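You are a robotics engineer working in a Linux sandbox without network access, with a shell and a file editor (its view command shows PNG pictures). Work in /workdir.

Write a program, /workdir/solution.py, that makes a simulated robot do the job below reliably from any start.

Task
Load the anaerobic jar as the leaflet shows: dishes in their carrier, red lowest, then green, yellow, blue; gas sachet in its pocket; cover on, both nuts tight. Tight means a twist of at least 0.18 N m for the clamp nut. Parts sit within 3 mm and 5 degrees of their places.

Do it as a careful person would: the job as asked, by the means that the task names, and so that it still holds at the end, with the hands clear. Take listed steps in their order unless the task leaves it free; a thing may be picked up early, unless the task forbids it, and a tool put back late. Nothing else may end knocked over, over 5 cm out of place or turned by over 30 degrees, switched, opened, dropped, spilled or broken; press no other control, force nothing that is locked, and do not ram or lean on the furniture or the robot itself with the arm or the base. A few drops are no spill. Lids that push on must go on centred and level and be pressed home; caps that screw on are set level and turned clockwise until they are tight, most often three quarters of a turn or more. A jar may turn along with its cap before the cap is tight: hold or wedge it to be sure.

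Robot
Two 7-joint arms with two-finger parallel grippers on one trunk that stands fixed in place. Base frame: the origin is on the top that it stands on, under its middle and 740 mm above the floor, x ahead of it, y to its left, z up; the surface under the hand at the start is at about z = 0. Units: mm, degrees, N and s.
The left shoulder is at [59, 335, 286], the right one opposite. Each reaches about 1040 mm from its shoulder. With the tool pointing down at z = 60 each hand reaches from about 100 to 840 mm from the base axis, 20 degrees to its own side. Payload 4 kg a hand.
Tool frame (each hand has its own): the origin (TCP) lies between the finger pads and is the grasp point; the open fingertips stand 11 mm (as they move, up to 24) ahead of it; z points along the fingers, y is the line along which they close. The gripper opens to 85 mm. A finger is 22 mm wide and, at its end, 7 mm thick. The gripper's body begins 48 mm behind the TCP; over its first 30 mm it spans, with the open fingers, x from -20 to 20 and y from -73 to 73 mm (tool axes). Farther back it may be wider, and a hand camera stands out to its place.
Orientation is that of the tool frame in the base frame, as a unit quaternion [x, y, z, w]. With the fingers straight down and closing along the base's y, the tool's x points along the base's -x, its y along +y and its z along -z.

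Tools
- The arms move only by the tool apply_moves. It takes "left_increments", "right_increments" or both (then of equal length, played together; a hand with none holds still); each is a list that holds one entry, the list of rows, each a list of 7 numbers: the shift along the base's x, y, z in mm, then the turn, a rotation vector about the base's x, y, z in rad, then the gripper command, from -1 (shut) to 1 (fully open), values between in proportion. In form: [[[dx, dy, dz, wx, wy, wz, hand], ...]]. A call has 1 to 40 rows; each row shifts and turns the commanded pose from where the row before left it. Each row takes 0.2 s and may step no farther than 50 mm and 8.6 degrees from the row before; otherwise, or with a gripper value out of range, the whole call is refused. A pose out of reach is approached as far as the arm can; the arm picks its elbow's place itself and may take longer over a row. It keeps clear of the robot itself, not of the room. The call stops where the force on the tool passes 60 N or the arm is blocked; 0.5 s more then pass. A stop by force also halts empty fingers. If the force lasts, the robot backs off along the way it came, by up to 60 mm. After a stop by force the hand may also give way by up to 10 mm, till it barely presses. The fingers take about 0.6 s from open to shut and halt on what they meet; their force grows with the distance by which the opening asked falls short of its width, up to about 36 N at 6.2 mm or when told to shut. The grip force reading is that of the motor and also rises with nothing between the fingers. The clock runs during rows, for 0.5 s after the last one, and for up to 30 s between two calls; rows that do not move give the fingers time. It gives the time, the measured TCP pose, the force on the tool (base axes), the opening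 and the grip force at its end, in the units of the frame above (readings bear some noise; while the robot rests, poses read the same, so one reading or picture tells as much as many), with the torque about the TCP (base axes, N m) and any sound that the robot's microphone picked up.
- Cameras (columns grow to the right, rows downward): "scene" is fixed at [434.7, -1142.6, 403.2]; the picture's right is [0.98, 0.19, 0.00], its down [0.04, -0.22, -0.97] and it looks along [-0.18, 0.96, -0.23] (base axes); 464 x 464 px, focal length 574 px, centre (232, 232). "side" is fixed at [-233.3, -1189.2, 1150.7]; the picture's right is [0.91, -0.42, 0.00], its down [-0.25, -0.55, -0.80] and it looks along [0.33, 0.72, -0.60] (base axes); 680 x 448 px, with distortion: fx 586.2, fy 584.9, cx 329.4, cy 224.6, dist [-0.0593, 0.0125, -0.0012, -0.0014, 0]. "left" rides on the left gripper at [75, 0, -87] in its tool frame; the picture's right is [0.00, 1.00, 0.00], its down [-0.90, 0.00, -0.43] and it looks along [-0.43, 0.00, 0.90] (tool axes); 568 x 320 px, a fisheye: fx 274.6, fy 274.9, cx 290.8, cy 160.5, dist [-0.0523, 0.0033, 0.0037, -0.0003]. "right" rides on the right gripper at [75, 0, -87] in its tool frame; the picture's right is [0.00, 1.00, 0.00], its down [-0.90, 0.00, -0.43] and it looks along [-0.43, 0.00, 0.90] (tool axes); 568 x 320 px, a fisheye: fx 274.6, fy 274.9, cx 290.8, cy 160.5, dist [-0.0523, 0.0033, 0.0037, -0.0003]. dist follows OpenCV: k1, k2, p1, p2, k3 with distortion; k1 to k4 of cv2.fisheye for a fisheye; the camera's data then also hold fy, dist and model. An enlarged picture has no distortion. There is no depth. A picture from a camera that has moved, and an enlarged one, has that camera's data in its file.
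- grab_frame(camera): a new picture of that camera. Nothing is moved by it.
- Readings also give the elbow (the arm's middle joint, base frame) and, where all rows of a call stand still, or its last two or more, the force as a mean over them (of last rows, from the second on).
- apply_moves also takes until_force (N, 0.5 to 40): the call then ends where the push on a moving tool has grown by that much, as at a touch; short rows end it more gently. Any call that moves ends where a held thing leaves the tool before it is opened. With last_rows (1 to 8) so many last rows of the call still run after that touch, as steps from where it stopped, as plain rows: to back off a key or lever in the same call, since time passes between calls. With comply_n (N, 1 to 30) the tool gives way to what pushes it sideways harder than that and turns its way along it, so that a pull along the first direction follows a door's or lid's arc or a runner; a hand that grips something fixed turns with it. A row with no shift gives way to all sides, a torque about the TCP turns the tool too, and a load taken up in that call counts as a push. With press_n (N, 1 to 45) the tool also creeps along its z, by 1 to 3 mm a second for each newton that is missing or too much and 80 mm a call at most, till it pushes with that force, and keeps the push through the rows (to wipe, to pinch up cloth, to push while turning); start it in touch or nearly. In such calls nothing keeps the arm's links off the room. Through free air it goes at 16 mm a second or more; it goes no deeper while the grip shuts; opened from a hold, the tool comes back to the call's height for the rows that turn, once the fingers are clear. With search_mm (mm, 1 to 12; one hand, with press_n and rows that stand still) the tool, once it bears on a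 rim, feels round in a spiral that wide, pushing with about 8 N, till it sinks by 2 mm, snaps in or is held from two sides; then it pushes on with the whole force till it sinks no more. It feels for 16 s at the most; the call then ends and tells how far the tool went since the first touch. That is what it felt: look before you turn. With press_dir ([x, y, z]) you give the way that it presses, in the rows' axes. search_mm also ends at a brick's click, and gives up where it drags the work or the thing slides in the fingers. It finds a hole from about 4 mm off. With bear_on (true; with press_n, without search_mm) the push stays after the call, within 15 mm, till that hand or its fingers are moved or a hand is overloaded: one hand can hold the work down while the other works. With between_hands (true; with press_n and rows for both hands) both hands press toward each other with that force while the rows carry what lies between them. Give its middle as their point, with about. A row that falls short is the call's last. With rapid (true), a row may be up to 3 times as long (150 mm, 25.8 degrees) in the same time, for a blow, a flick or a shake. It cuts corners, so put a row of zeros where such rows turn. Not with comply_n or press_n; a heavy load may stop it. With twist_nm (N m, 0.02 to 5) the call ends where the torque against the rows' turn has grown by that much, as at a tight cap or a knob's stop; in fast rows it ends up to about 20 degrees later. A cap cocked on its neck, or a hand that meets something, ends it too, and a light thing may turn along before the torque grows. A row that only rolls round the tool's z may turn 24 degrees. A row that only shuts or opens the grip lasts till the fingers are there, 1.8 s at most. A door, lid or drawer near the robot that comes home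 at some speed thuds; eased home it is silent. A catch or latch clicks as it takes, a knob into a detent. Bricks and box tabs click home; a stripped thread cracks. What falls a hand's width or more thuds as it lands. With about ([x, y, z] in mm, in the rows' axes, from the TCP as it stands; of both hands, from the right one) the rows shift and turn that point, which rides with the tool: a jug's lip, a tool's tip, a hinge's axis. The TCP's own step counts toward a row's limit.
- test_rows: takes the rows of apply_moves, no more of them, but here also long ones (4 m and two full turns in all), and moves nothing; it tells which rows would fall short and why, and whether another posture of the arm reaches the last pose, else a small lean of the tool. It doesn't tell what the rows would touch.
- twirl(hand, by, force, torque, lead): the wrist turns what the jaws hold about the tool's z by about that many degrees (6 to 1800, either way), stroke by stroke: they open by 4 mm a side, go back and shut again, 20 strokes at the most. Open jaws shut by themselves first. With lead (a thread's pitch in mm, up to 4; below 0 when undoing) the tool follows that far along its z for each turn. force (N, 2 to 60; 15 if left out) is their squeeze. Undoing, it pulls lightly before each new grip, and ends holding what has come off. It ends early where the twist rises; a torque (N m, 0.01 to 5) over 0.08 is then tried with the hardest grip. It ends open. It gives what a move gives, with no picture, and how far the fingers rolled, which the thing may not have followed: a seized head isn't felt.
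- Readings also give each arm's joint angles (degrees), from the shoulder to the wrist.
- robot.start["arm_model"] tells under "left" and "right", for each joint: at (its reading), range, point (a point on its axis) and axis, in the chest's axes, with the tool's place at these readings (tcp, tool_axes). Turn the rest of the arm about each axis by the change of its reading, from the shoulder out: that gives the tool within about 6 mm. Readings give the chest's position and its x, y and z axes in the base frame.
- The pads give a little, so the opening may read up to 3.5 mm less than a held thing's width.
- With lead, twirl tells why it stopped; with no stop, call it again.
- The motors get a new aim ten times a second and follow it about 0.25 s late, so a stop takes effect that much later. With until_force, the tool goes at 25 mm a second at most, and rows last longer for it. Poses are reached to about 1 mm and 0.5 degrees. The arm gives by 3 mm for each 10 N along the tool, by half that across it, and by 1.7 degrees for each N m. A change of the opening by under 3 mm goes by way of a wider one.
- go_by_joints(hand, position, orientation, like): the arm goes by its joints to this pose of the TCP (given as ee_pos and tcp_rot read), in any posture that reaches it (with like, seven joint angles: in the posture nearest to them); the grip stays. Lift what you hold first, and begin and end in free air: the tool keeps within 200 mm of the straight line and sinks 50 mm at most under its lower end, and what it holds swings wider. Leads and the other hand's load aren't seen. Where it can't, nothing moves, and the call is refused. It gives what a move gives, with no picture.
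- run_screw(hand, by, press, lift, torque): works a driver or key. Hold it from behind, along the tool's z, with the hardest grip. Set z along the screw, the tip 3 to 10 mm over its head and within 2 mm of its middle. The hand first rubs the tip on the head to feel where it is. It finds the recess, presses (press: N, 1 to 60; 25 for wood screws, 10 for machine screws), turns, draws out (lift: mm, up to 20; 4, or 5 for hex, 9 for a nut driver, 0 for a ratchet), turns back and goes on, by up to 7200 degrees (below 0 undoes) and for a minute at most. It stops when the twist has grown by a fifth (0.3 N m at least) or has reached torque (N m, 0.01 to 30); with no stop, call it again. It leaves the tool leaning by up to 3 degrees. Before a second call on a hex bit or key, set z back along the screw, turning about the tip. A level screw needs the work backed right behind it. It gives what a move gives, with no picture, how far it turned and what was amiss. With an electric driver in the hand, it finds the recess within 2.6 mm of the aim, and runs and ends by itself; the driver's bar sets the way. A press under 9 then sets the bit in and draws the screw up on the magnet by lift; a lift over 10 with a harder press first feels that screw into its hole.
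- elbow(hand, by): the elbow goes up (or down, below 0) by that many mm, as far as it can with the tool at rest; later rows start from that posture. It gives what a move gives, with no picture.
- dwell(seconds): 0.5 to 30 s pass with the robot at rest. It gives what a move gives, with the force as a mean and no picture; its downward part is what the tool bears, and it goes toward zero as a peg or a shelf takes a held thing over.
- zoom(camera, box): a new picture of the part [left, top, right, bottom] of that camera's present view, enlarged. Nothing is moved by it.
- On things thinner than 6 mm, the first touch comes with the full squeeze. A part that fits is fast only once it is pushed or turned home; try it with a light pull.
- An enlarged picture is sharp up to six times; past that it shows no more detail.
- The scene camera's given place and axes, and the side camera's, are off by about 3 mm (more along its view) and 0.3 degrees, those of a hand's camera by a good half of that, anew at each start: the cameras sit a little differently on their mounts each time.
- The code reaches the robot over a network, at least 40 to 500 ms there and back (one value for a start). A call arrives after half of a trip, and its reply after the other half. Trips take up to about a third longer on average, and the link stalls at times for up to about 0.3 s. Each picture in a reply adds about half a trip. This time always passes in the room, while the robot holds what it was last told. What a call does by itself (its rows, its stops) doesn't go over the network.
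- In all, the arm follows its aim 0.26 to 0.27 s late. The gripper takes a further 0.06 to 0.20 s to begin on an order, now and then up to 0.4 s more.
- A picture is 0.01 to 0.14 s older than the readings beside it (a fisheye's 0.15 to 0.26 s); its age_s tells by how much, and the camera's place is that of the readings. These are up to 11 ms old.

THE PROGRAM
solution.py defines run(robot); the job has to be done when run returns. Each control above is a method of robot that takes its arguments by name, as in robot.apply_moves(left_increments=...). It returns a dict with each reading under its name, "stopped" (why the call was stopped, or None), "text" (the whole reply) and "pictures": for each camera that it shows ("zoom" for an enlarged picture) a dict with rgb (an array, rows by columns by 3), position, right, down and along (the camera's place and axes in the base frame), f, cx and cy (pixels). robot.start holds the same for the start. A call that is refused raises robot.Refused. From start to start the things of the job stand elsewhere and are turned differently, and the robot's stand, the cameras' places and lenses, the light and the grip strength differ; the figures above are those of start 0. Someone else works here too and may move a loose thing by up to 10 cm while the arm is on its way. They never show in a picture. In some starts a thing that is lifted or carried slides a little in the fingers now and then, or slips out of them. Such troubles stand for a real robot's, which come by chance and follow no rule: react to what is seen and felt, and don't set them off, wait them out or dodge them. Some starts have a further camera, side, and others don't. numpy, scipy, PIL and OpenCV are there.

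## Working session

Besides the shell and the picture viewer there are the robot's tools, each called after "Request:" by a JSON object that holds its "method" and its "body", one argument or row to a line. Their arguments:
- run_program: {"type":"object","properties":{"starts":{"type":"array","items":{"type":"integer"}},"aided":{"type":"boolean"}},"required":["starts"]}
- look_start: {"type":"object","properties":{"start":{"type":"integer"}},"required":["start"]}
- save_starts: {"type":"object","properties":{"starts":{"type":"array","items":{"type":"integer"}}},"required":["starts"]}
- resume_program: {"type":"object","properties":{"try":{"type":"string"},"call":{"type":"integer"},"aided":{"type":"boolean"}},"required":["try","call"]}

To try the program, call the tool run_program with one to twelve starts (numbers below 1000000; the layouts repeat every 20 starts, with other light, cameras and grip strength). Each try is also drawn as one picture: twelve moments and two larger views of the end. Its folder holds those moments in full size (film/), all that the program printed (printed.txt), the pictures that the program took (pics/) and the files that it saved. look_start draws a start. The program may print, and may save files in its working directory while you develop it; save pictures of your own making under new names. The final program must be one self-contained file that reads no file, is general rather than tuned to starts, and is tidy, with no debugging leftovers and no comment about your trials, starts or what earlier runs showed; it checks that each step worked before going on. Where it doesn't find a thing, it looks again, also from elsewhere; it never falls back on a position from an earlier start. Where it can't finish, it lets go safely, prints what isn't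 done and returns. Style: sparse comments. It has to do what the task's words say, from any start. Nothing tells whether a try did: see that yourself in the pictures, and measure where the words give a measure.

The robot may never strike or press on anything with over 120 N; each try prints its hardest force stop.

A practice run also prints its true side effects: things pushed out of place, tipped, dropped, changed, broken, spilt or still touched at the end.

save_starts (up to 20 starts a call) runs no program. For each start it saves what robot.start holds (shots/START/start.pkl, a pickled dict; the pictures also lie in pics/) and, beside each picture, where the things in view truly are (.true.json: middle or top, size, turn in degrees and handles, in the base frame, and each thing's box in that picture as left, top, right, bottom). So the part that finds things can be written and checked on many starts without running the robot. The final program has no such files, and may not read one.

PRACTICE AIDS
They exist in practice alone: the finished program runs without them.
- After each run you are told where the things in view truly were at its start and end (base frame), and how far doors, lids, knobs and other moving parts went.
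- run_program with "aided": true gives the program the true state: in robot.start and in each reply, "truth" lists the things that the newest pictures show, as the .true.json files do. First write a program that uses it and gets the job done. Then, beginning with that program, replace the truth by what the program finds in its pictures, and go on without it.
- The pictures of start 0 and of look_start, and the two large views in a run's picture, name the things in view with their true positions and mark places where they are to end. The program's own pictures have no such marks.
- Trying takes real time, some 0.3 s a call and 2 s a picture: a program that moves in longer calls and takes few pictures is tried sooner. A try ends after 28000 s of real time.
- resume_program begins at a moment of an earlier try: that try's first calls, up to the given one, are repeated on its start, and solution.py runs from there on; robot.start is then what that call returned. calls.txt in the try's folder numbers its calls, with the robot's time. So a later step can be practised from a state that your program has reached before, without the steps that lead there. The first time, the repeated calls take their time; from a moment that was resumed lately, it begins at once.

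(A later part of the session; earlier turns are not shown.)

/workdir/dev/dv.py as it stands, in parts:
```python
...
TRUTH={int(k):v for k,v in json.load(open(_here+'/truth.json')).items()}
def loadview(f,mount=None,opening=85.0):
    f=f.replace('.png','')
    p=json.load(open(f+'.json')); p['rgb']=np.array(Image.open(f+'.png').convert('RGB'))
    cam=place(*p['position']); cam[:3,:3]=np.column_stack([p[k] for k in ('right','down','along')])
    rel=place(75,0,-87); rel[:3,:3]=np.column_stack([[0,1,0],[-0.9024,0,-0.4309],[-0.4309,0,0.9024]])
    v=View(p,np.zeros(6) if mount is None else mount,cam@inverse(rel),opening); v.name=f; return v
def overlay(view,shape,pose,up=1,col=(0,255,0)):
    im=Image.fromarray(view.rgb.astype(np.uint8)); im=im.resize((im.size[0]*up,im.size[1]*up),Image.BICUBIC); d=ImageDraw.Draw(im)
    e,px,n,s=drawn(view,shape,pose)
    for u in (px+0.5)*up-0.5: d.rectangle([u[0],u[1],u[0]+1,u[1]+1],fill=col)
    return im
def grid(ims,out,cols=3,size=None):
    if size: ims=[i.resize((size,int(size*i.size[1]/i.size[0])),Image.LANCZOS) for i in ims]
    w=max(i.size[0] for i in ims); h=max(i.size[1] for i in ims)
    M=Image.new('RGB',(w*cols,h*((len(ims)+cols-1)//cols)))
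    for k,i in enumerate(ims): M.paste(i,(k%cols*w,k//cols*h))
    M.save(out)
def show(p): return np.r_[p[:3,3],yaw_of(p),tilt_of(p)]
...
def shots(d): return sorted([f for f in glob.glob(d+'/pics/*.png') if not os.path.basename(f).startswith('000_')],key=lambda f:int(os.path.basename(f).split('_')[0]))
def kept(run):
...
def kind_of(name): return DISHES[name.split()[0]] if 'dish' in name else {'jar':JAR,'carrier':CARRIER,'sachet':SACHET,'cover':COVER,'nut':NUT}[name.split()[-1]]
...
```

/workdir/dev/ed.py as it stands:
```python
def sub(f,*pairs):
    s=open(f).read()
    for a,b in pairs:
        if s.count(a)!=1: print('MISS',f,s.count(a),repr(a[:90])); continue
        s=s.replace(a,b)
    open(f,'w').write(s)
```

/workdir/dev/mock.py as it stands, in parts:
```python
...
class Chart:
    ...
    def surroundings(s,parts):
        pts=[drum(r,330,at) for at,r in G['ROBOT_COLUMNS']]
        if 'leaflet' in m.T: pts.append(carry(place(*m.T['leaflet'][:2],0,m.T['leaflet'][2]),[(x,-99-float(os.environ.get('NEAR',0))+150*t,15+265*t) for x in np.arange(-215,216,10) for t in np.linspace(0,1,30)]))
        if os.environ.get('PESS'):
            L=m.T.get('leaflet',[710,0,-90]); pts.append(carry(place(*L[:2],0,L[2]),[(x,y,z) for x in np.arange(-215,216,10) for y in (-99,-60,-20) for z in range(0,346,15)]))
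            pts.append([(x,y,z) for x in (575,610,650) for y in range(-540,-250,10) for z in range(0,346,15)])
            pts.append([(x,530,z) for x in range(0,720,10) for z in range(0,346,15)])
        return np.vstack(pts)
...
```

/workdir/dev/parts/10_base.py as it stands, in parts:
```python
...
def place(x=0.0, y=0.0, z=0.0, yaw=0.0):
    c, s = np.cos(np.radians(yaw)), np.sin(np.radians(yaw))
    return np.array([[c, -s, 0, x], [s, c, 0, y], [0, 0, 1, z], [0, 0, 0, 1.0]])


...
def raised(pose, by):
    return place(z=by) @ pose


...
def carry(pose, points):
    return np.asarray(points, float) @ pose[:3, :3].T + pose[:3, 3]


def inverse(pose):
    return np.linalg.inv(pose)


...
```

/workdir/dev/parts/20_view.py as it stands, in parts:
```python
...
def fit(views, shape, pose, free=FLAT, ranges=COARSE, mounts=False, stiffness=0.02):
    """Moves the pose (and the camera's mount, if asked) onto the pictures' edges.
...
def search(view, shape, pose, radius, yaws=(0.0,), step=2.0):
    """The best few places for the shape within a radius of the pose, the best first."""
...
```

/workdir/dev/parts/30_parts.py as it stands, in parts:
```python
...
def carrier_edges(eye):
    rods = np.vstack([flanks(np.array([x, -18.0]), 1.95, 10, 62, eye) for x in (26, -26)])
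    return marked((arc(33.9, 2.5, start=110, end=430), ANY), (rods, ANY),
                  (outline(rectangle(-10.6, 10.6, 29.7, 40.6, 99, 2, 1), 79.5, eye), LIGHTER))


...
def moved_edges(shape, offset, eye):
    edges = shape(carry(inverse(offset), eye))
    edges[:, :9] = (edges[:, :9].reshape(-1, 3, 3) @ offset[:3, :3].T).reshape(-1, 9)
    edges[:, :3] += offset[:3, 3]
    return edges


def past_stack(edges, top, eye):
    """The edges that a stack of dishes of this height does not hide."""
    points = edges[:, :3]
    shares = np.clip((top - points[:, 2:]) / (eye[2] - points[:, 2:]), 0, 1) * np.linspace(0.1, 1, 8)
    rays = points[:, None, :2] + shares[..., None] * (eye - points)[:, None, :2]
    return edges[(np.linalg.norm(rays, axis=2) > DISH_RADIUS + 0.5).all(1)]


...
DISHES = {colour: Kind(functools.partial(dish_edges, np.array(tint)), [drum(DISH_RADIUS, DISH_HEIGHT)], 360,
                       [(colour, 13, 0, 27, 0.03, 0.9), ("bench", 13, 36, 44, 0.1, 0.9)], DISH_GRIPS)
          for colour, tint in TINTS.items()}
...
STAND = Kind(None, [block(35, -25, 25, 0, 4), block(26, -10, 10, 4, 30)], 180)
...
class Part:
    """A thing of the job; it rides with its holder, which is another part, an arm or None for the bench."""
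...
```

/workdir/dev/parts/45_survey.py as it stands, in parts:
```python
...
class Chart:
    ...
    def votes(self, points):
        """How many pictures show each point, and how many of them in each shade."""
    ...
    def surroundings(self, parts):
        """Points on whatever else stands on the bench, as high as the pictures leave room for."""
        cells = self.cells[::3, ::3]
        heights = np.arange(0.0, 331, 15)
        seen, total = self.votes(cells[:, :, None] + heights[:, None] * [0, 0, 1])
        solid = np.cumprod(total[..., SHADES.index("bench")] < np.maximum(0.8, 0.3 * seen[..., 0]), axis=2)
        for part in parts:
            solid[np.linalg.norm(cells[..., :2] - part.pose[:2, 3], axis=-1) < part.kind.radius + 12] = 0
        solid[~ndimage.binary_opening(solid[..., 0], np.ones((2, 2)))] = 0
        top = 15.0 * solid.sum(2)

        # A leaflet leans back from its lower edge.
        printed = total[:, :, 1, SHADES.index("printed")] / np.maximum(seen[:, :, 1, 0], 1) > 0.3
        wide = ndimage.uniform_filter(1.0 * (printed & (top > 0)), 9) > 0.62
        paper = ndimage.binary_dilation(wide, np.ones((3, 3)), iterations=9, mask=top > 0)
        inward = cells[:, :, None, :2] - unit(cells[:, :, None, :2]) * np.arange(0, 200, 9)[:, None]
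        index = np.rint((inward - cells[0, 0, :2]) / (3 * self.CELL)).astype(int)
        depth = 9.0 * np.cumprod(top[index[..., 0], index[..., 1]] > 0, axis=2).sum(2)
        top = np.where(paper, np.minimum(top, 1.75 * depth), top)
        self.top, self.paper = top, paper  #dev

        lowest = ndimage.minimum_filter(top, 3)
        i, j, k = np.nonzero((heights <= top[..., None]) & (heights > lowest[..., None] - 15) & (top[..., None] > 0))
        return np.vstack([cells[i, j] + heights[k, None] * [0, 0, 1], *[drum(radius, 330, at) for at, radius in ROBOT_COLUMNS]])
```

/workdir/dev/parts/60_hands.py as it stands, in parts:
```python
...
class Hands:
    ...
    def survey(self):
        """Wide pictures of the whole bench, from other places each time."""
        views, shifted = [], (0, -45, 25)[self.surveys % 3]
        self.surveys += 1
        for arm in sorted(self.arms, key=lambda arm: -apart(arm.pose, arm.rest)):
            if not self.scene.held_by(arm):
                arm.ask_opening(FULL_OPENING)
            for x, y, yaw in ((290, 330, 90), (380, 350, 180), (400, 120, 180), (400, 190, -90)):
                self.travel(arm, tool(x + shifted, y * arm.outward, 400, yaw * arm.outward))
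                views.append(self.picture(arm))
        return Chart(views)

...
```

```bash
cd /workdir; grep -vE "guesses|truth|elbow" runs/022_start49/log.txt | awk '/seated blue/,0' | cut -c1-170 | head -70
```

```text
[223 326s] seated blue dish [-0.15, -0.21, 0.0, -0.25, 0.0]
[223 326s] plan carrier 0.93 ('right', 0)
[231 342s] match carrier pic 43 [314.33, 146.93, 0.0, -174.53, 0.0] share 0.96 [0.96, 0.95, 0.53, 0.47] was [313.88, 147.06, 0.0, -174.21, 0.0]
[234 346s] grip at [317.1, 112.4, 107.3, -174.38, 0.26] err [-0.57, 0.31, 0.8] [-0.22, -0.13, -0.14]
[235 348s] closed 10.8 [-0.6, -0.5, 0.1] 23.9 [317.1, 112.6, 107.3, -174.27, 0.26]
[236 349s] aim carrier [0.0, -14.2, 8.0, -0.0, 0.0] [2.89]
[238 351s]    STOP apply_moves stopped in row 8 (right hand): the held thing left the tool; the commanded pose is now the measured one
Trying again: the carrier slipped out of the fingers.
[276 399s] match carrier pic 52 [321.63, 98.87, 0.0, -172.07, 0.0] share 0.7 [0.43, 0.7, 0.49, 0.46] was [324.0, 99.0, 0.0, 0.0, 0.0]
[276 399s] plan carrier 0.93 ('right', 0)
[283 414s] match carrier pic 53 [321.56, 98.61, 0.0, -173.02, 0.0] share 0.66 [0.66, 0.66, 0.51, 0.35] was [321.63, 98.87, 0.0, -172.07, 0.0]
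[286 418s] grip at [325.9, 63.4, 106.4, -172.78, 0.0] err [0.08, -0.47, -0.1] [-0.0, 0.0, -0.24]
[287 419s] closed 10.6 [-0.5, -0.2, 0.3] 24.1 [326.0, 63.8, 106.6, -172.66, 0.11]
[288 420s] aim carrier [0.0, -14.2, 8.0, -0.0, 0.0] [2.87]
[291 424s] match jar pic 54 [459.94, 85.03, 0.0, -95.01, 0.0] share 0.97 [0.96, 0.97, 0.32, 0.33] was [459.77, 84.71, 0.0, -95.01, 0.0]
[294 427s] in hand carrier pic 55 moved [6.7, -0.07, 1.45] [-0.01, -0.56, 0.28] share 0.59
[296 434s]   lower 15 off [-1.26, 0.32, 14.5] [0.04, 0.23, 0.13] [0.4, -0.5, -1.6] 10.6
[297 436s]   lower 9.5 off [0.44, -0.58, 8.4] [0.02, -0.26, 0.13] [0.3, 0.3, -1.8] 10.6
[298 437s]    STOP apply_moves stopped in row 4 (right hand): the force on the tool changed by as much as was asked; the commanded pose now l
[298 437s]   lower 3 off [0.94, -0.28, 7.9] [-0.22, -0.33, -0.04] [-0.3, 0.5, 0.5] 10.6
[298 437s] left carrier 7.9
Trying again: the carrier did not come to its seat.
[299 443s] aim carrier [0.0, -14.2, 8.0, -0.0, 0.0] [2.87]
[302 445s] match jar pic 56 [459.89, 84.88, 0.0, -94.94, 0.0] share 0.96 [0.96, 0.95, 0.59, 0.69] was [459.94, 85.03, 0.0, -95.01, 0.0]
[305 448s] in hand carrier pic 57 moved [7.02, -0.08, 0.82] [-0.12, -0.61, -0.03] share 0.61
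[307 455s]   lower 15 off [0.57, -1.15, 13.77] [0.16, 0.0, -0.15] [0.5, -0.7, -1.2] 10.6
[308 456s]   lower 9.5 off [-0.13, 0.65, 10.67] [0.17, 0.16, 0.33] [0.1, -0.1, -1.4] 10.6
[309 458s]   lower 3 off [-0.53, 0.95, 2.37] [-0.0, 0.01, 0.17] [0.2, 0.0, -1.5] 10.6
[310 460s]    STOP apply_moves stopped in row 8 (right hand): the force on the tool changed by as much as was asked; the commanded pose now l
[310 460s]   lower -6 off [0.17, -0.35, -1.13] [-0.16, 0.01, 0.17] [-0.8, 0.2, 0.8] 10.6
[310 460s] left carrier -1.13
[314 464s] match jar pic 58 [459.56, 84.7, 0.0, -95.06, 0.0] share 0.83 [0.83, 0.83, 0.27, 0.82] was [459.89, 84.88, 0.0, -94.94, 0.0]
[314 464s] match carrier pic 58 [448.35, 89.84, 8.0, -109.6, 0.0] share 0.63 [0.39, 0.63, 0.25, 0.29] was [445.42, 85.95, 8.0, -95.06, 0.0]
[314 464s] seated carrier [-4.13, 2.58, 0.0, -14.54, 0.0]
Trying again: the carrier does not sit right.
[314 464s] plan carrier 0.88 ('left', 0)
[321 478s] match carrier pic 59 [448.09, 90.02, 7.76, -108.61, 0.0] share 0.7 [0.7, 0.54, 0.47, 0.5] was [448.35, 89.84, 8.0, -109.6, 0.0]
[324 482s] grip at [481.3, 79.8, 115.0, 71.77, 0.36] err [0.04, 0.95, 0.74] [0.35, 0.11, -0.38]
[325 483s] closed 10.9 [0.1, -1.2, 2.6] 23.5 [481.4, 79.1, 116.5, 71.77, 0.36]
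[326 484s] aim carrier [0.0, -14.2, 8.0, -0.0, 0.0] [2.94]
[329 488s] match jar pic 60 [459.54, 84.71, 0.0, -94.98, 0.0] share 0.98 [0.98, 0.98, 0.74, 0.98] was [459.56, 84.7, 0.0, -95.06, 0.0]
[332 490s] in hand carrier pic 61 moved [-0.91, -1.5, -4.81] [0.07, -2.4, -4.24] share 0.6
[334 497s]   lower 15 off [-1.35, 0.08, 14.73] [-0.25, 0.13, -0.09] [0.1, 0.3, -1.8] 10.9
[335 498s]   lower 9.5 off [-0.05, -0.12, 9.33] [0.4, 0.08, -0.09] [0.3, 0.2, -1.6] 10.9
[336 500s]    STOP apply_moves stopped in row 5 (left hand): the force on the tool changed by as much as was asked; the commanded pose now li
[336 500s]   lower 3 off [0.75, 0.48, 7.43] [0.06, -0.05, 0.24] [0.4, 1.0, -1.0] 10.9
[336 500s] left carrier 7.43
Trying again: the carrier did not come to its seat.
[341 513s] in hand carrier pic 62 moved [-0.39, -0.66, 1.18] [-0.34, 0.77, 0.28] share 0.54
[342 516s]   lower 8 off [1.45, 0.76, 8.43] [0.16, -0.05, 0.15] [0.0, 0.0, -1.7] 10.9
[343 517s]    STOP apply_moves stopped in row 3 (left hand): the force on the tool changed by as much as was asked; the commanded pose now li
[343 517s]   lower 2.5 off [1.35, -0.54, 6.43] [0.05, -0.16, -0.19] [0.1, 0.0, 0.0] 10.9
Trying again: something is in the way of the carrier.
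[347 527s] in hand carrier pic 63 moved [-3.17, 0.71, 3.5] [0.24, 1.04, 3.32] share 0.53
[348 529s]   lower 8 off [0.25, 0.36, 8.43] [0.06, 0.29, -0.08] [0.3, 0.1, -1.0] 10.9
[349 530s]    STOP apply_moves stopped in row 3 (left hand): the force on the tool changed by as much as was asked; the commanded pose now li
[349 530s]   lower 2.5 off [0.15, -0.84, 6.43] [0.18, 0.29, -0.08] [0.1, -0.7, 1.0] 10.9
Trying again: something is in the way of the carrier.
[353 540s] in hand carrier pic 64 moved [-1.21, -0.39, 1.03] [-0.15, 1.76, 1.5] share 0.51
[354 543s]   lower 8 off [-0.43, -1.09, 7.53] [0.11, -0.24, 0.01] [0.0, 0.2, -1.6] 10.9
[355 544s]    STOP apply_moves stopped in row 3 (left hand): the force on the tool changed by as much as was asked; the commanded pose now li
[355 544s]   lower 2.5 off [-0.13, -0.29, 6.83] [0.11, -0.24, 0.12] [-0.6, 0.7, -1.7] 10.9
Trying again: something is in the way of the carrier.
[359 554s] in hand carrier pic 65 moved [-1.18, -0.71, 0.98] [-0.07, 1.81, 1.49] share 0.5
[360 556s]   lower 8 off [0.54, -0.37, 8.73] [-0.07, -0.11, -0.07] [0.1, -0.2, -1.4] 10.9
[361 558s]    STOP apply_moves stopped in row 4 (left hand): the force on the tool changed by as much as was asked; the commanded pose now li
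[361 558s]   lower 2.5 off [-0.06, -0.37, 6.83] [-0.07, -0.11, -0.07] [-0.2, 0.1, -1.3] 10.9
While clearing away: something is in the way of the carrier.
[367 574s] in hand carrier pic 66 moved [-3.02, 0.8, 3.74] [0.07, 0.55, 4.01] share 0.51
[368 576s]   lower 8 off [-0.87, 0.69, 7.73] [0.17, 0.07, 0.12] [0.0, 0.2, -2.9] 10.9
```

```bash
cd /workdir; grep -vE "truth|elbow |lower|STOP" runs/022_start57/log.txt | grep -B12 -A16 "blue dish is not" | cut -c1-200;  grep -vE "truth|elbow|lower|STOP" runs/022_start57/log.txt | awk '/seated cover/,0' | cut -c1-170 | grep -vE "screw [2-6]"
```

```text
[199 350s] aim yellow dish [0.0, 0.0, 33.0, -0.0, 0.0] [2.72]
[203 358s] match carrier pic 38 [401.85, 320.06, 0.0, -79.25, 0.0] share 0.77 [0.77, 0.77, 0.41, 0.41] was [401.61, 320.12, 0.0, -79.31, 0.0]
[206 361s] in hand yellow dish pic 39 moved [-0.03, 0.22, -0.34] [0.09, 0.13, -0.58] share 1.0
[213 374s] left yellow dish 0.14
[217 380s] match carrier pic 40 [401.64, 320.05, 0.0, -79.21, 0.0] share 0.86 [0.86, 0.81, 0.68, 0.54] was [401.85, 320.06, 0.0, -79.25, 0.0]
[217 380s] match yellow dish pic 40 [402.18, 320.26, 33.0, -79.76, 0.0] share 0.88 [0.88, 0.88, 0.45, 0.46] was [401.64, 320.05, 33.0, -79.21, 0.0]
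[217 380s] seated yellow dish [-0.1, 0.56, 0.0, -0.55, 0.0]
[217 380s] plan blue dish -1.0 None
[217 380s] detour 0.85 ('left', 0) [160.0, -120.0, 0.0, -150.0, 0.0]
[221 390s] match blue dish pic 41 [76.11, -110.31, 0.0, -28.33, 0.0] share 0.01 [0.0, 0.01, 0.01, 0.01] was [63.14, -110.21, 0.0, -33.33, 0.0]
[224 394s] match blue dish pic 42 [63.14, -110.21, 0.0, -33.33, 0.0] share 0.0 [0.0, 0.0, 0.0, 0.0] was [63.14, -110.21, 0.0, -33.33, 0.0]
[227 398s] match blue dish pic 43 [42.12, -108.28, 0.0, -63.33, 0.0] share 0.0 [0.0, 0.0, 0.0, 0.0] was [63.14, -110.21, 0.0, -33.33, 0.0]
Trying again: the blue dish is not where it was expected.
[261 449s] guesses jar [(1.03, [450.0, -84.0]), (0.21, [570.0, -33.0]), (0.2, [579.0, -87.0])]
[261 449s] guesses cover [(0.94, [462.0, -306.0]), (0.07, [597.0, -84.0]), (0.06, [624.0, -234.0])]
[261 449s] guesses blue dish [(0.79, [132.0, -36.0])]
[261 449s] guesses first nut [(1.04, [180.0, -294.0]), (0.22, [555.0, -60.0]), (0.21, [561.0, -36.0])]
[261 449s] guesses second nut [(1.04, [393.0, 222.0]), (0.22, [555.0, -60.0]), (0.21, [561.0, -36.0])]
[261 449s] guesses carrier [(0.82, [402.0, 318.0]), (0.17, [372.0, -438.0])]
[261 449s] guesses sachet stand [(1.04, [300.0, -162.0]), (0.07, [297.0, -525.0]), (0.06, [570.0, -27.0])]
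[264 454s] match blue dish pic 52 [124.36, -38.24, 0.0, -39.35, 0.0] share 0.94 [0.15, 0.94, 0.43, 0.32] was [132.0, -36.0, 0.0, 0.0, 0.0]
[264 454s] plan blue dish 0.68 ('left', 0)
[272 474s] match blue dish pic 53 [124.09, -38.14, 0.0, -39.47, 0.0] share 1.0 [1.0, 1.0, 0.51, 0.52] was [124.36, -38.24, 0.0, -39.35, 0.0]
[275 479s] grip at [129.3, -32.8, 23.9, -129.43, 0.0] err [1.4, 0.71, 0.11] [-0.0, 0.0, -0.03]
[276 480s] closed 56.4 [-0.2, -0.1, 3.5] 26.3 [129.3, -32.9, 24.1, -129.43, 0.16]
[277 482s] aim blue dish [0.0, 0.0, 48.0, -0.0, 0.0] [2.71]
[281 489s] match carrier pic 54 [401.68, 320.15, 0.0, -79.28, 0.0] share 0.86 [0.86, 0.86, 0.44, 0.48] was [401.64, 320.05, 0.0, -79.21, 0.0]
[284 494s] in hand blue dish pic 55 moved [-0.57, 0.17, 0.09] [-0.01, -0.11, 0.29] share 0.91
[291 506s] left blue dish -0.29
[380 655s] seated cover [-0.02, -0.01, 0.0, -0.02, 0.0]
[380 655s] plan first nut -1.0 None
[380 655s] detour 0.61 ('right', -28) [380.0, -300.0, 0.0, 0.0, 0.0]
[383 663s] match first nut pic 69 [177.88, -295.09, 0.0, 132.28, 0.0] share 0.95 [0.95, 0.95, 0.95, 0.28] was [178.73, -293.17, 0.0, 132.23, 0.0]
[386 668s] grip at [188.0, -289.9, 31.4, -152.75, 28.4] err [0.06, 0.01, -1.04] [0.31, -0.28, 0.03]
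[387 670s] closed 25.0 [0.0, -0.4, 0.4] 27.1 [188.3, -289.8, 31.5, -152.8, 28.23]
[392 680s] in hand first nut pic 70 moved [-0.66, -0.53, 0.76] [-0.02, -1.15, 0.98] share 1.0
[401 693s] plan first nut 0.89 ('right', 0)
[405 700s] match first nut pic 71 [379.59, -301.96, 0.0, 29.56, 0.0] share 0.97 [0.97, 0.97, 0.97, 0.97] was [380.0, -300.0, 0.0, 30.0, 0.0]
[408 705s] grip at [378.7, -301.7, 30.8, 74.47, 0.46] err [-0.89, 0.26, 0.7] [0.36, 0.28, 0.08]
[409 707s] closed 24.9 [-0.1, -0.6, 0.6] 26.9 [379.1, -301.7, 30.9, 74.47, 0.46]
[410 708s] aim first nut [83.0, 0.0, 127.0, -60.0, 0.0] [2.79, 2.78]
[414 716s] match jar pic 72 [449.68, -81.79, 0.0, -172.38, 0.0] share 0.97 [0.97, 0.97, 0.33, 0.2] was [449.4, -82.07, 0.0, -172.34, 0.0]
[417 720s] match stud pic 73 [367.1, -94.04, 127.0, 127.62, 0.0] share 0.88 [0.69, 0.72, 0.7, 0.88] was [367.41, -92.79, 127.0, 127.62, 0.0]
[421 727s] in hand first nut pic 74 moved [-0.42, 0.15, -0.1] [-0.0, -0.11, 0.39] share 1.0
[429 738s] left first nut 6.99
[430 744s] first stroke [366.12, -92.21, 133.39, 52.24, 0.04] [-1.2, 2.7, 1.7] [0.11, 0.06, 0.03]
[434 749s] match first nut pic 75 [366.5, -92.93, 133.1, 51.36, 0.15] share 0.94 [0.94, 0.94, 0.94, 0.63] was [366.06, -93.35, 132.09, 52.24, 0.15]
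[475 859s] screw 1.4 turned 239 [366.6, -92.5, 159.3, 97.87, 0.36] 23.9 [-3.2, -1.0, 0.5] [-0.03, -0.01, 0.02]
[481 875s] screw 0.8 turned 240 [365.8, -93.1, 157.5, 97.7, 0.11] 25.7 [1.7, -0.3, -2.8] [-0.01, 0.07, -0.04]
[487 888s] screw 0.7 turned 34 [365.6, -93.0, 158.0, -56.21, 0.11] 25.6 [-1.5, 0.4, 0.5] [0.01, -0.02, -0.07]
[489 891s] plan second nut -1.0 None
[489 891s] detour -1.0 None None
[489 891s] plan second nut -1.0 None
[489 891s] detour -1.0 None None
[489 891s] plan second nut -1.0 None
Trying again: no grip takes the second nut to its place.
[489 891s] plan second nut -1.0 None
[489 891s] detour -1.0 None None
[489 891s] plan second nut -1.0 None
[489 891s] detour -1.0 None None
[489 891s] plan second nut -1.0 None
Trying again: no grip takes the second nut to its place.
[489 891s] plan second nut -1.0 None
[489 891s] detour -1.0 None None
[489 891s] plan second nut -1.0 None
[489 891s] detour -1.0 None None
[489 891s] plan second nut -1.0 None
Trying again: no grip takes the second nut to its place.
Not done: the second nut is not in its place; the first nut is not tight; the second nut is not tight.
```

```bash
cd /workdir/dev; cat > t5.py <<'E'
from dv import *
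K=kept('022_start49')
ims=[]
for idx in (43,52,53,55,58,59,61,62):
    k=[k for k in K if k['index']==idx and k['name']=='carrier'][0]; v=k['view']
    sh=lambda eye: np.vstack([past_stack(carrier_edges(eye),60,eye),moved_edges(DISHES['blue'].edges,place(z=48),eye)])
    im=overlay(v,sh,k['pose']); ImageDraw.Draw(im).text((3,3),str(idx)); ims.append(im)
grid(ims,'../pics/m.png',4,380)
ims=[]
for run,first in (('022_start57',0),('022_start57',43),('022_start49',0)):
    d='../runs/'+run; S=shots(d); T=TRUTH[int(run.split('start')[1])%20]
    views=[loadview(S[i]) for i in range(first,first+8)]
    c=Chart(views); parts=[]
    for n,k in dict(jar='jar',carrier='carrier',red='red dish',green='green dish',yellow='yellow dish',blue='blue dish',sachet='sachet',cover='cover',nut1='nut',nut2='nut').items():
        p=Part(k,STAND if n=='sachet' else kind_of(k)); p.offset=place(*T[n][:2],0,T[n][2]); parts.append(p)
    c.surroundings(parts)
    seen,total=c.votes(c.cells[::3,::3]+[0,0,15])
    im=cv2.applyColorMap((c.top/345*255).astype(np.uint8),cv2.COLORMAP_JET)[...,::-1].copy()
    for q in carry(place(*T['leaflet'][:2],0,T['leaflet'][2]),[(x,-97,0) for x in range(-210,211,18)]):
            i,j=int(round(q[0]/9)),int(round((q[1]+540)/9))
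            if i<80: im[i,j]=255
    pr=total[...,7]/np.maximum(seen[...,0],1)
    im2=np.dstack([pr*255,np.minimum(seen[...,0],4)*60,c.paper*160]).astype(np.uint8)
    ims.append(Image.fromarray(np.ascontiguousarray(np.vstack([im[::-1,::-1],im2[::-1,::-1][:40]]))).resize((130*4,120*4),Image.NEAREST))
    if first: ims2=[Image.fromarray(v.rgb.astype(np.uint8)) for v in views[2:4]+views[6:]]
grid(ims+ims2[1:],'../pics/m2.png',3,500)
E
python3 t5.py
```

```text
(no output)
```

View /workdir/pics/m.png

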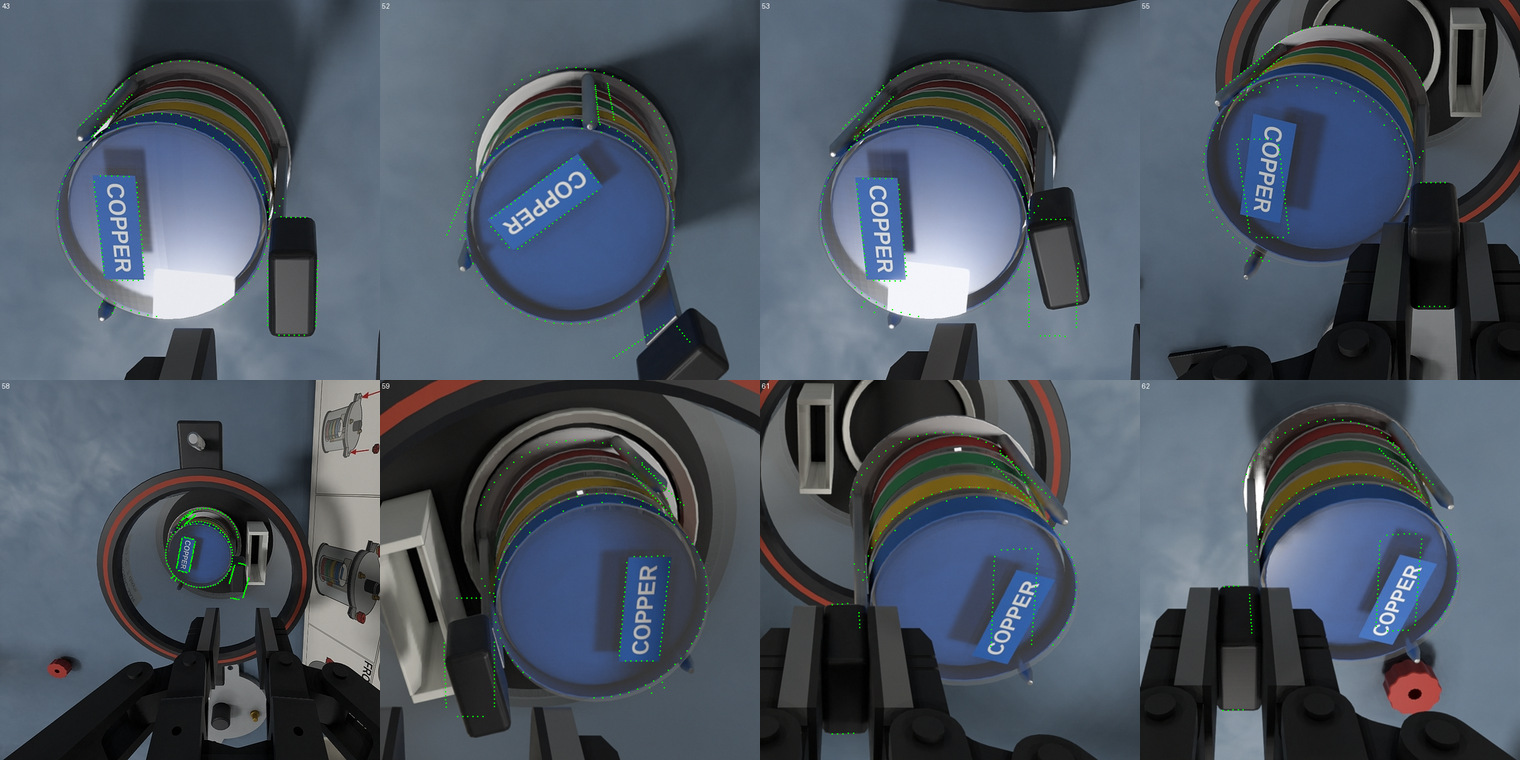

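View /workdir/pics/m2.png

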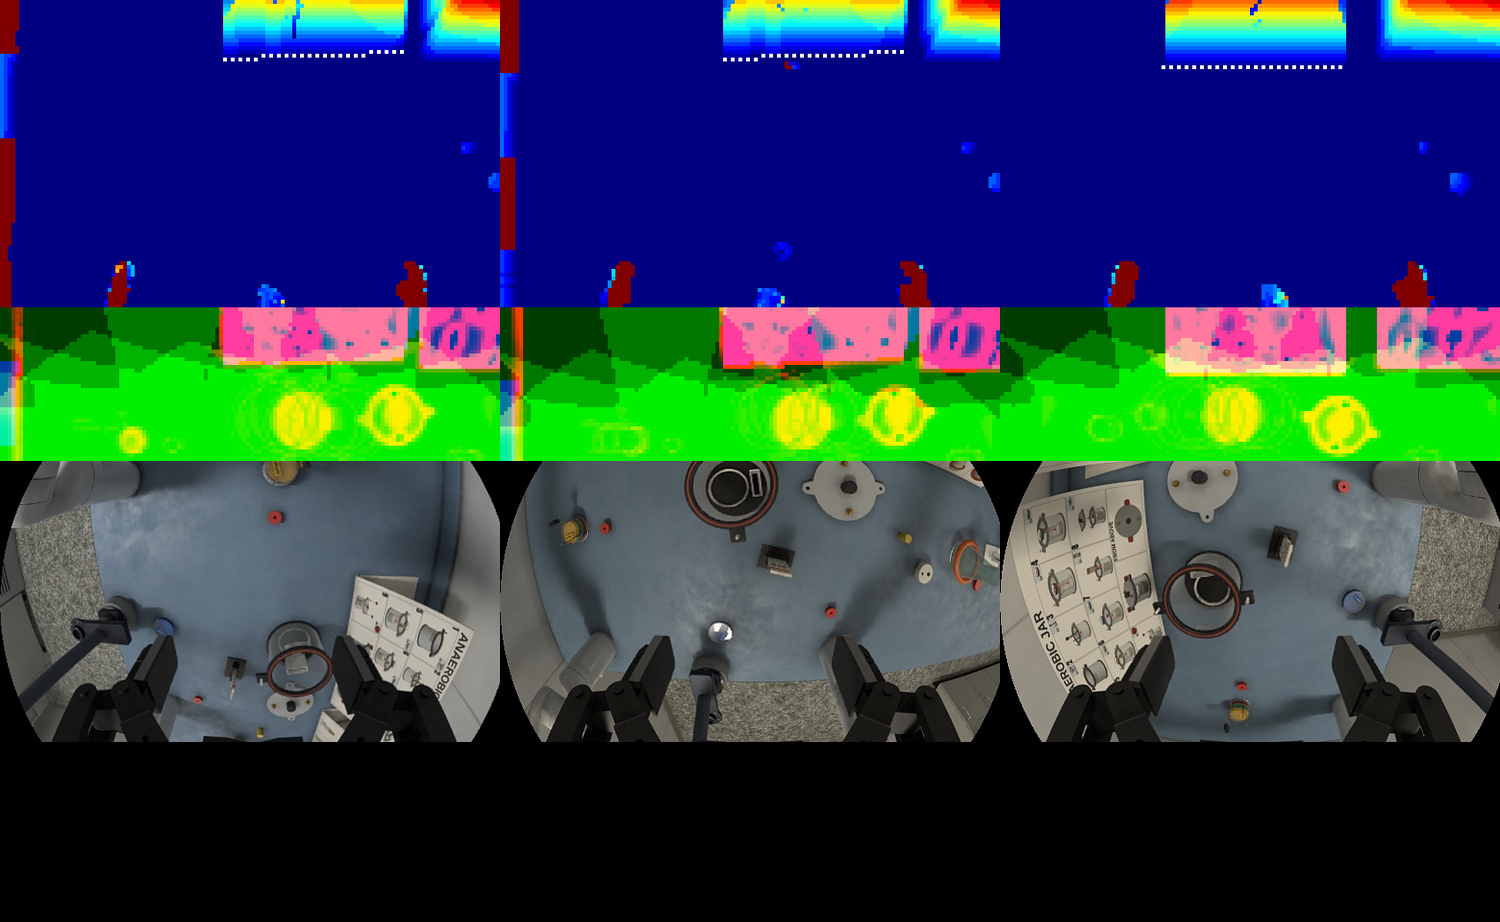

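```bash
cd /workdir/dev; python3 - <<'E'
from ed import sub
sub('parts/45_survey.py',
('''        top = 15.0 * solid.sum(2)
''','''        patches = ndimage.label(solid[..., 0])[0]
        widths = 3 * self.CELL * np.sqrt(np.bincount(patches.ravel()))
        top = np.minimum(15.0 * solid.sum(2), 2.5 * widths[patches])
'''))
sub('parts/60_hands.py',("(0, -45, 25)[self.surveys % 3]","(0, 30, -25)[self.surveys % 3]"))
E
cat > t6.py <<'E'
from dv import *
rng=np.random.default_rng(0)
sh=lambda eye: past_stack(carrier_edges(eye),60,eye)
ims=[]
for run,idxs in (('022_start49',(43,52,53,59)),('020_start45',(43,)),('021_start47',(55,)),('022_start57',(57,)),('021_start46',(47,))):
  K=kept(run)
  for idx in idxs:
    ks=[k for k in K if k['index']==idx and k['name']=='carrier']
    if not ks: continue
    k=ks[0]; v=k['view']
    P=place(*(k['pose'][:2,3]+rng.uniform(-5,5,2)),k['pose'][2,3],0)
    fits=[fit([v],sh,s) for s in search(v,sh,P,14,np.arange(-180,180,5),2.0)]
    p,s=max(fits,key=lambda e:e[1]); 
    D=[fit([v],DISHES['blue'].edges,s) for s in search(v,DISHES['blue'].edges,raised(p,48),8,np.arange(-180,180,5),2.0)]
    d,sd=max(D,key=lambda e:e[1])
    print(run,idx,show(p),[round(f[1],2) for f in fits],'joint',show(k['pose']),'dish in carrier',show(inverse(p)@d),round(sd,2))
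    ims.append(overlay(v,sh,p))
grid(ims[:4],'../pics/m.png',4,380)
E
python3 t6.py; cat ../runs/0[12][0-9]_*/log.txt | grep -E "match (red|green|yellow|blue) dish" | sed 's/.*share \([0-9.]*\) .*/\1/' | sort -n | uniq -c | tr '\n' ' '
```

```text
022_start49 43 [ 314.43  146.75    0.   -174.76    0.  ] [0.98, 0.97, 0.85] joint [ 314.33  146.93    0.   -174.53    0.  ] dish in carrier [-0.08 -0.41 48.    0.17  0.  ] 0.93
022_start49 52 [ 322.69   97.02    0.   -160.85    0.  ] [0.98, 0.61, 0.65] joint [ 321.63   98.87    0.   -172.07    0.  ] dish in carrier [  0.17  -2.26  48.   -12.29   0.  ] 0.96
022_start49 53 [ 322.73   96.64    0.   -161.43    0.  ] [0.9, 0.89, 0.8] joint [ 321.56   98.61    0.   -173.02    0.  ] dish in carrier [  0.25  -2.42  48.   -11.72   0.  ] 0.94
022_start49 59 [448.83  77.89   7.76   1.29   0.  ] [0.6, 0.59, 0.55] joint [ 448.09   90.02    7.76 -108.61    0.  ] dish in carrier [  -3.92    3.36   48.   -110.29    0.  ] 0.38
020_start45 43 [164.39 178.7    0.   142.41   0.  ] [0.68, 0.95, 0.61] joint [164.47 178.64   0.   142.17   0.  ] dish in carrier [ 0.37 -0.72 48.    0.25  0.  ] 0.98
021_start47 55 [ 431.22  216.8     0.   -150.67    0.  ] [0.61, 0.71, 0.61] joint [431.05 217.01   0.     2.77   0.  ] dish in carrier [ -0.4   -0.49  48.   153.79   0.  ] 0.99
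022_start57 57 [402.38 320.26   0.   -79.44   0.  ] [0.6, 0.75, 0.86] joint [402.39 320.23   0.   -79.49   0.  ] dish in carrier [ 0.4   0.21 48.    0.31  0.  ] 0.92
021_start46 47 [342.7  341.49   0.     2.01   0.  ] [0.68, 0.95, 0.63] joint [342.66 341.02   0.     2.21   0.  ] dish in carrier [ 0.52 -1.46 48.    0.31  0.  ] 0.96
      2 0.0       1 0.01       2 0.66       1 0.67       2 0.71       2 0.76       1 0.81       4 0.83       1 0.84       1 0.85       1 0.86       2 0.88       2 0.89       1 0.9       3 0.91       1 0.92       5 0.93       6 0.94       3 0.95       3 0.96       4 0.97       4 0.98       4 0.99      61 1.0 
```

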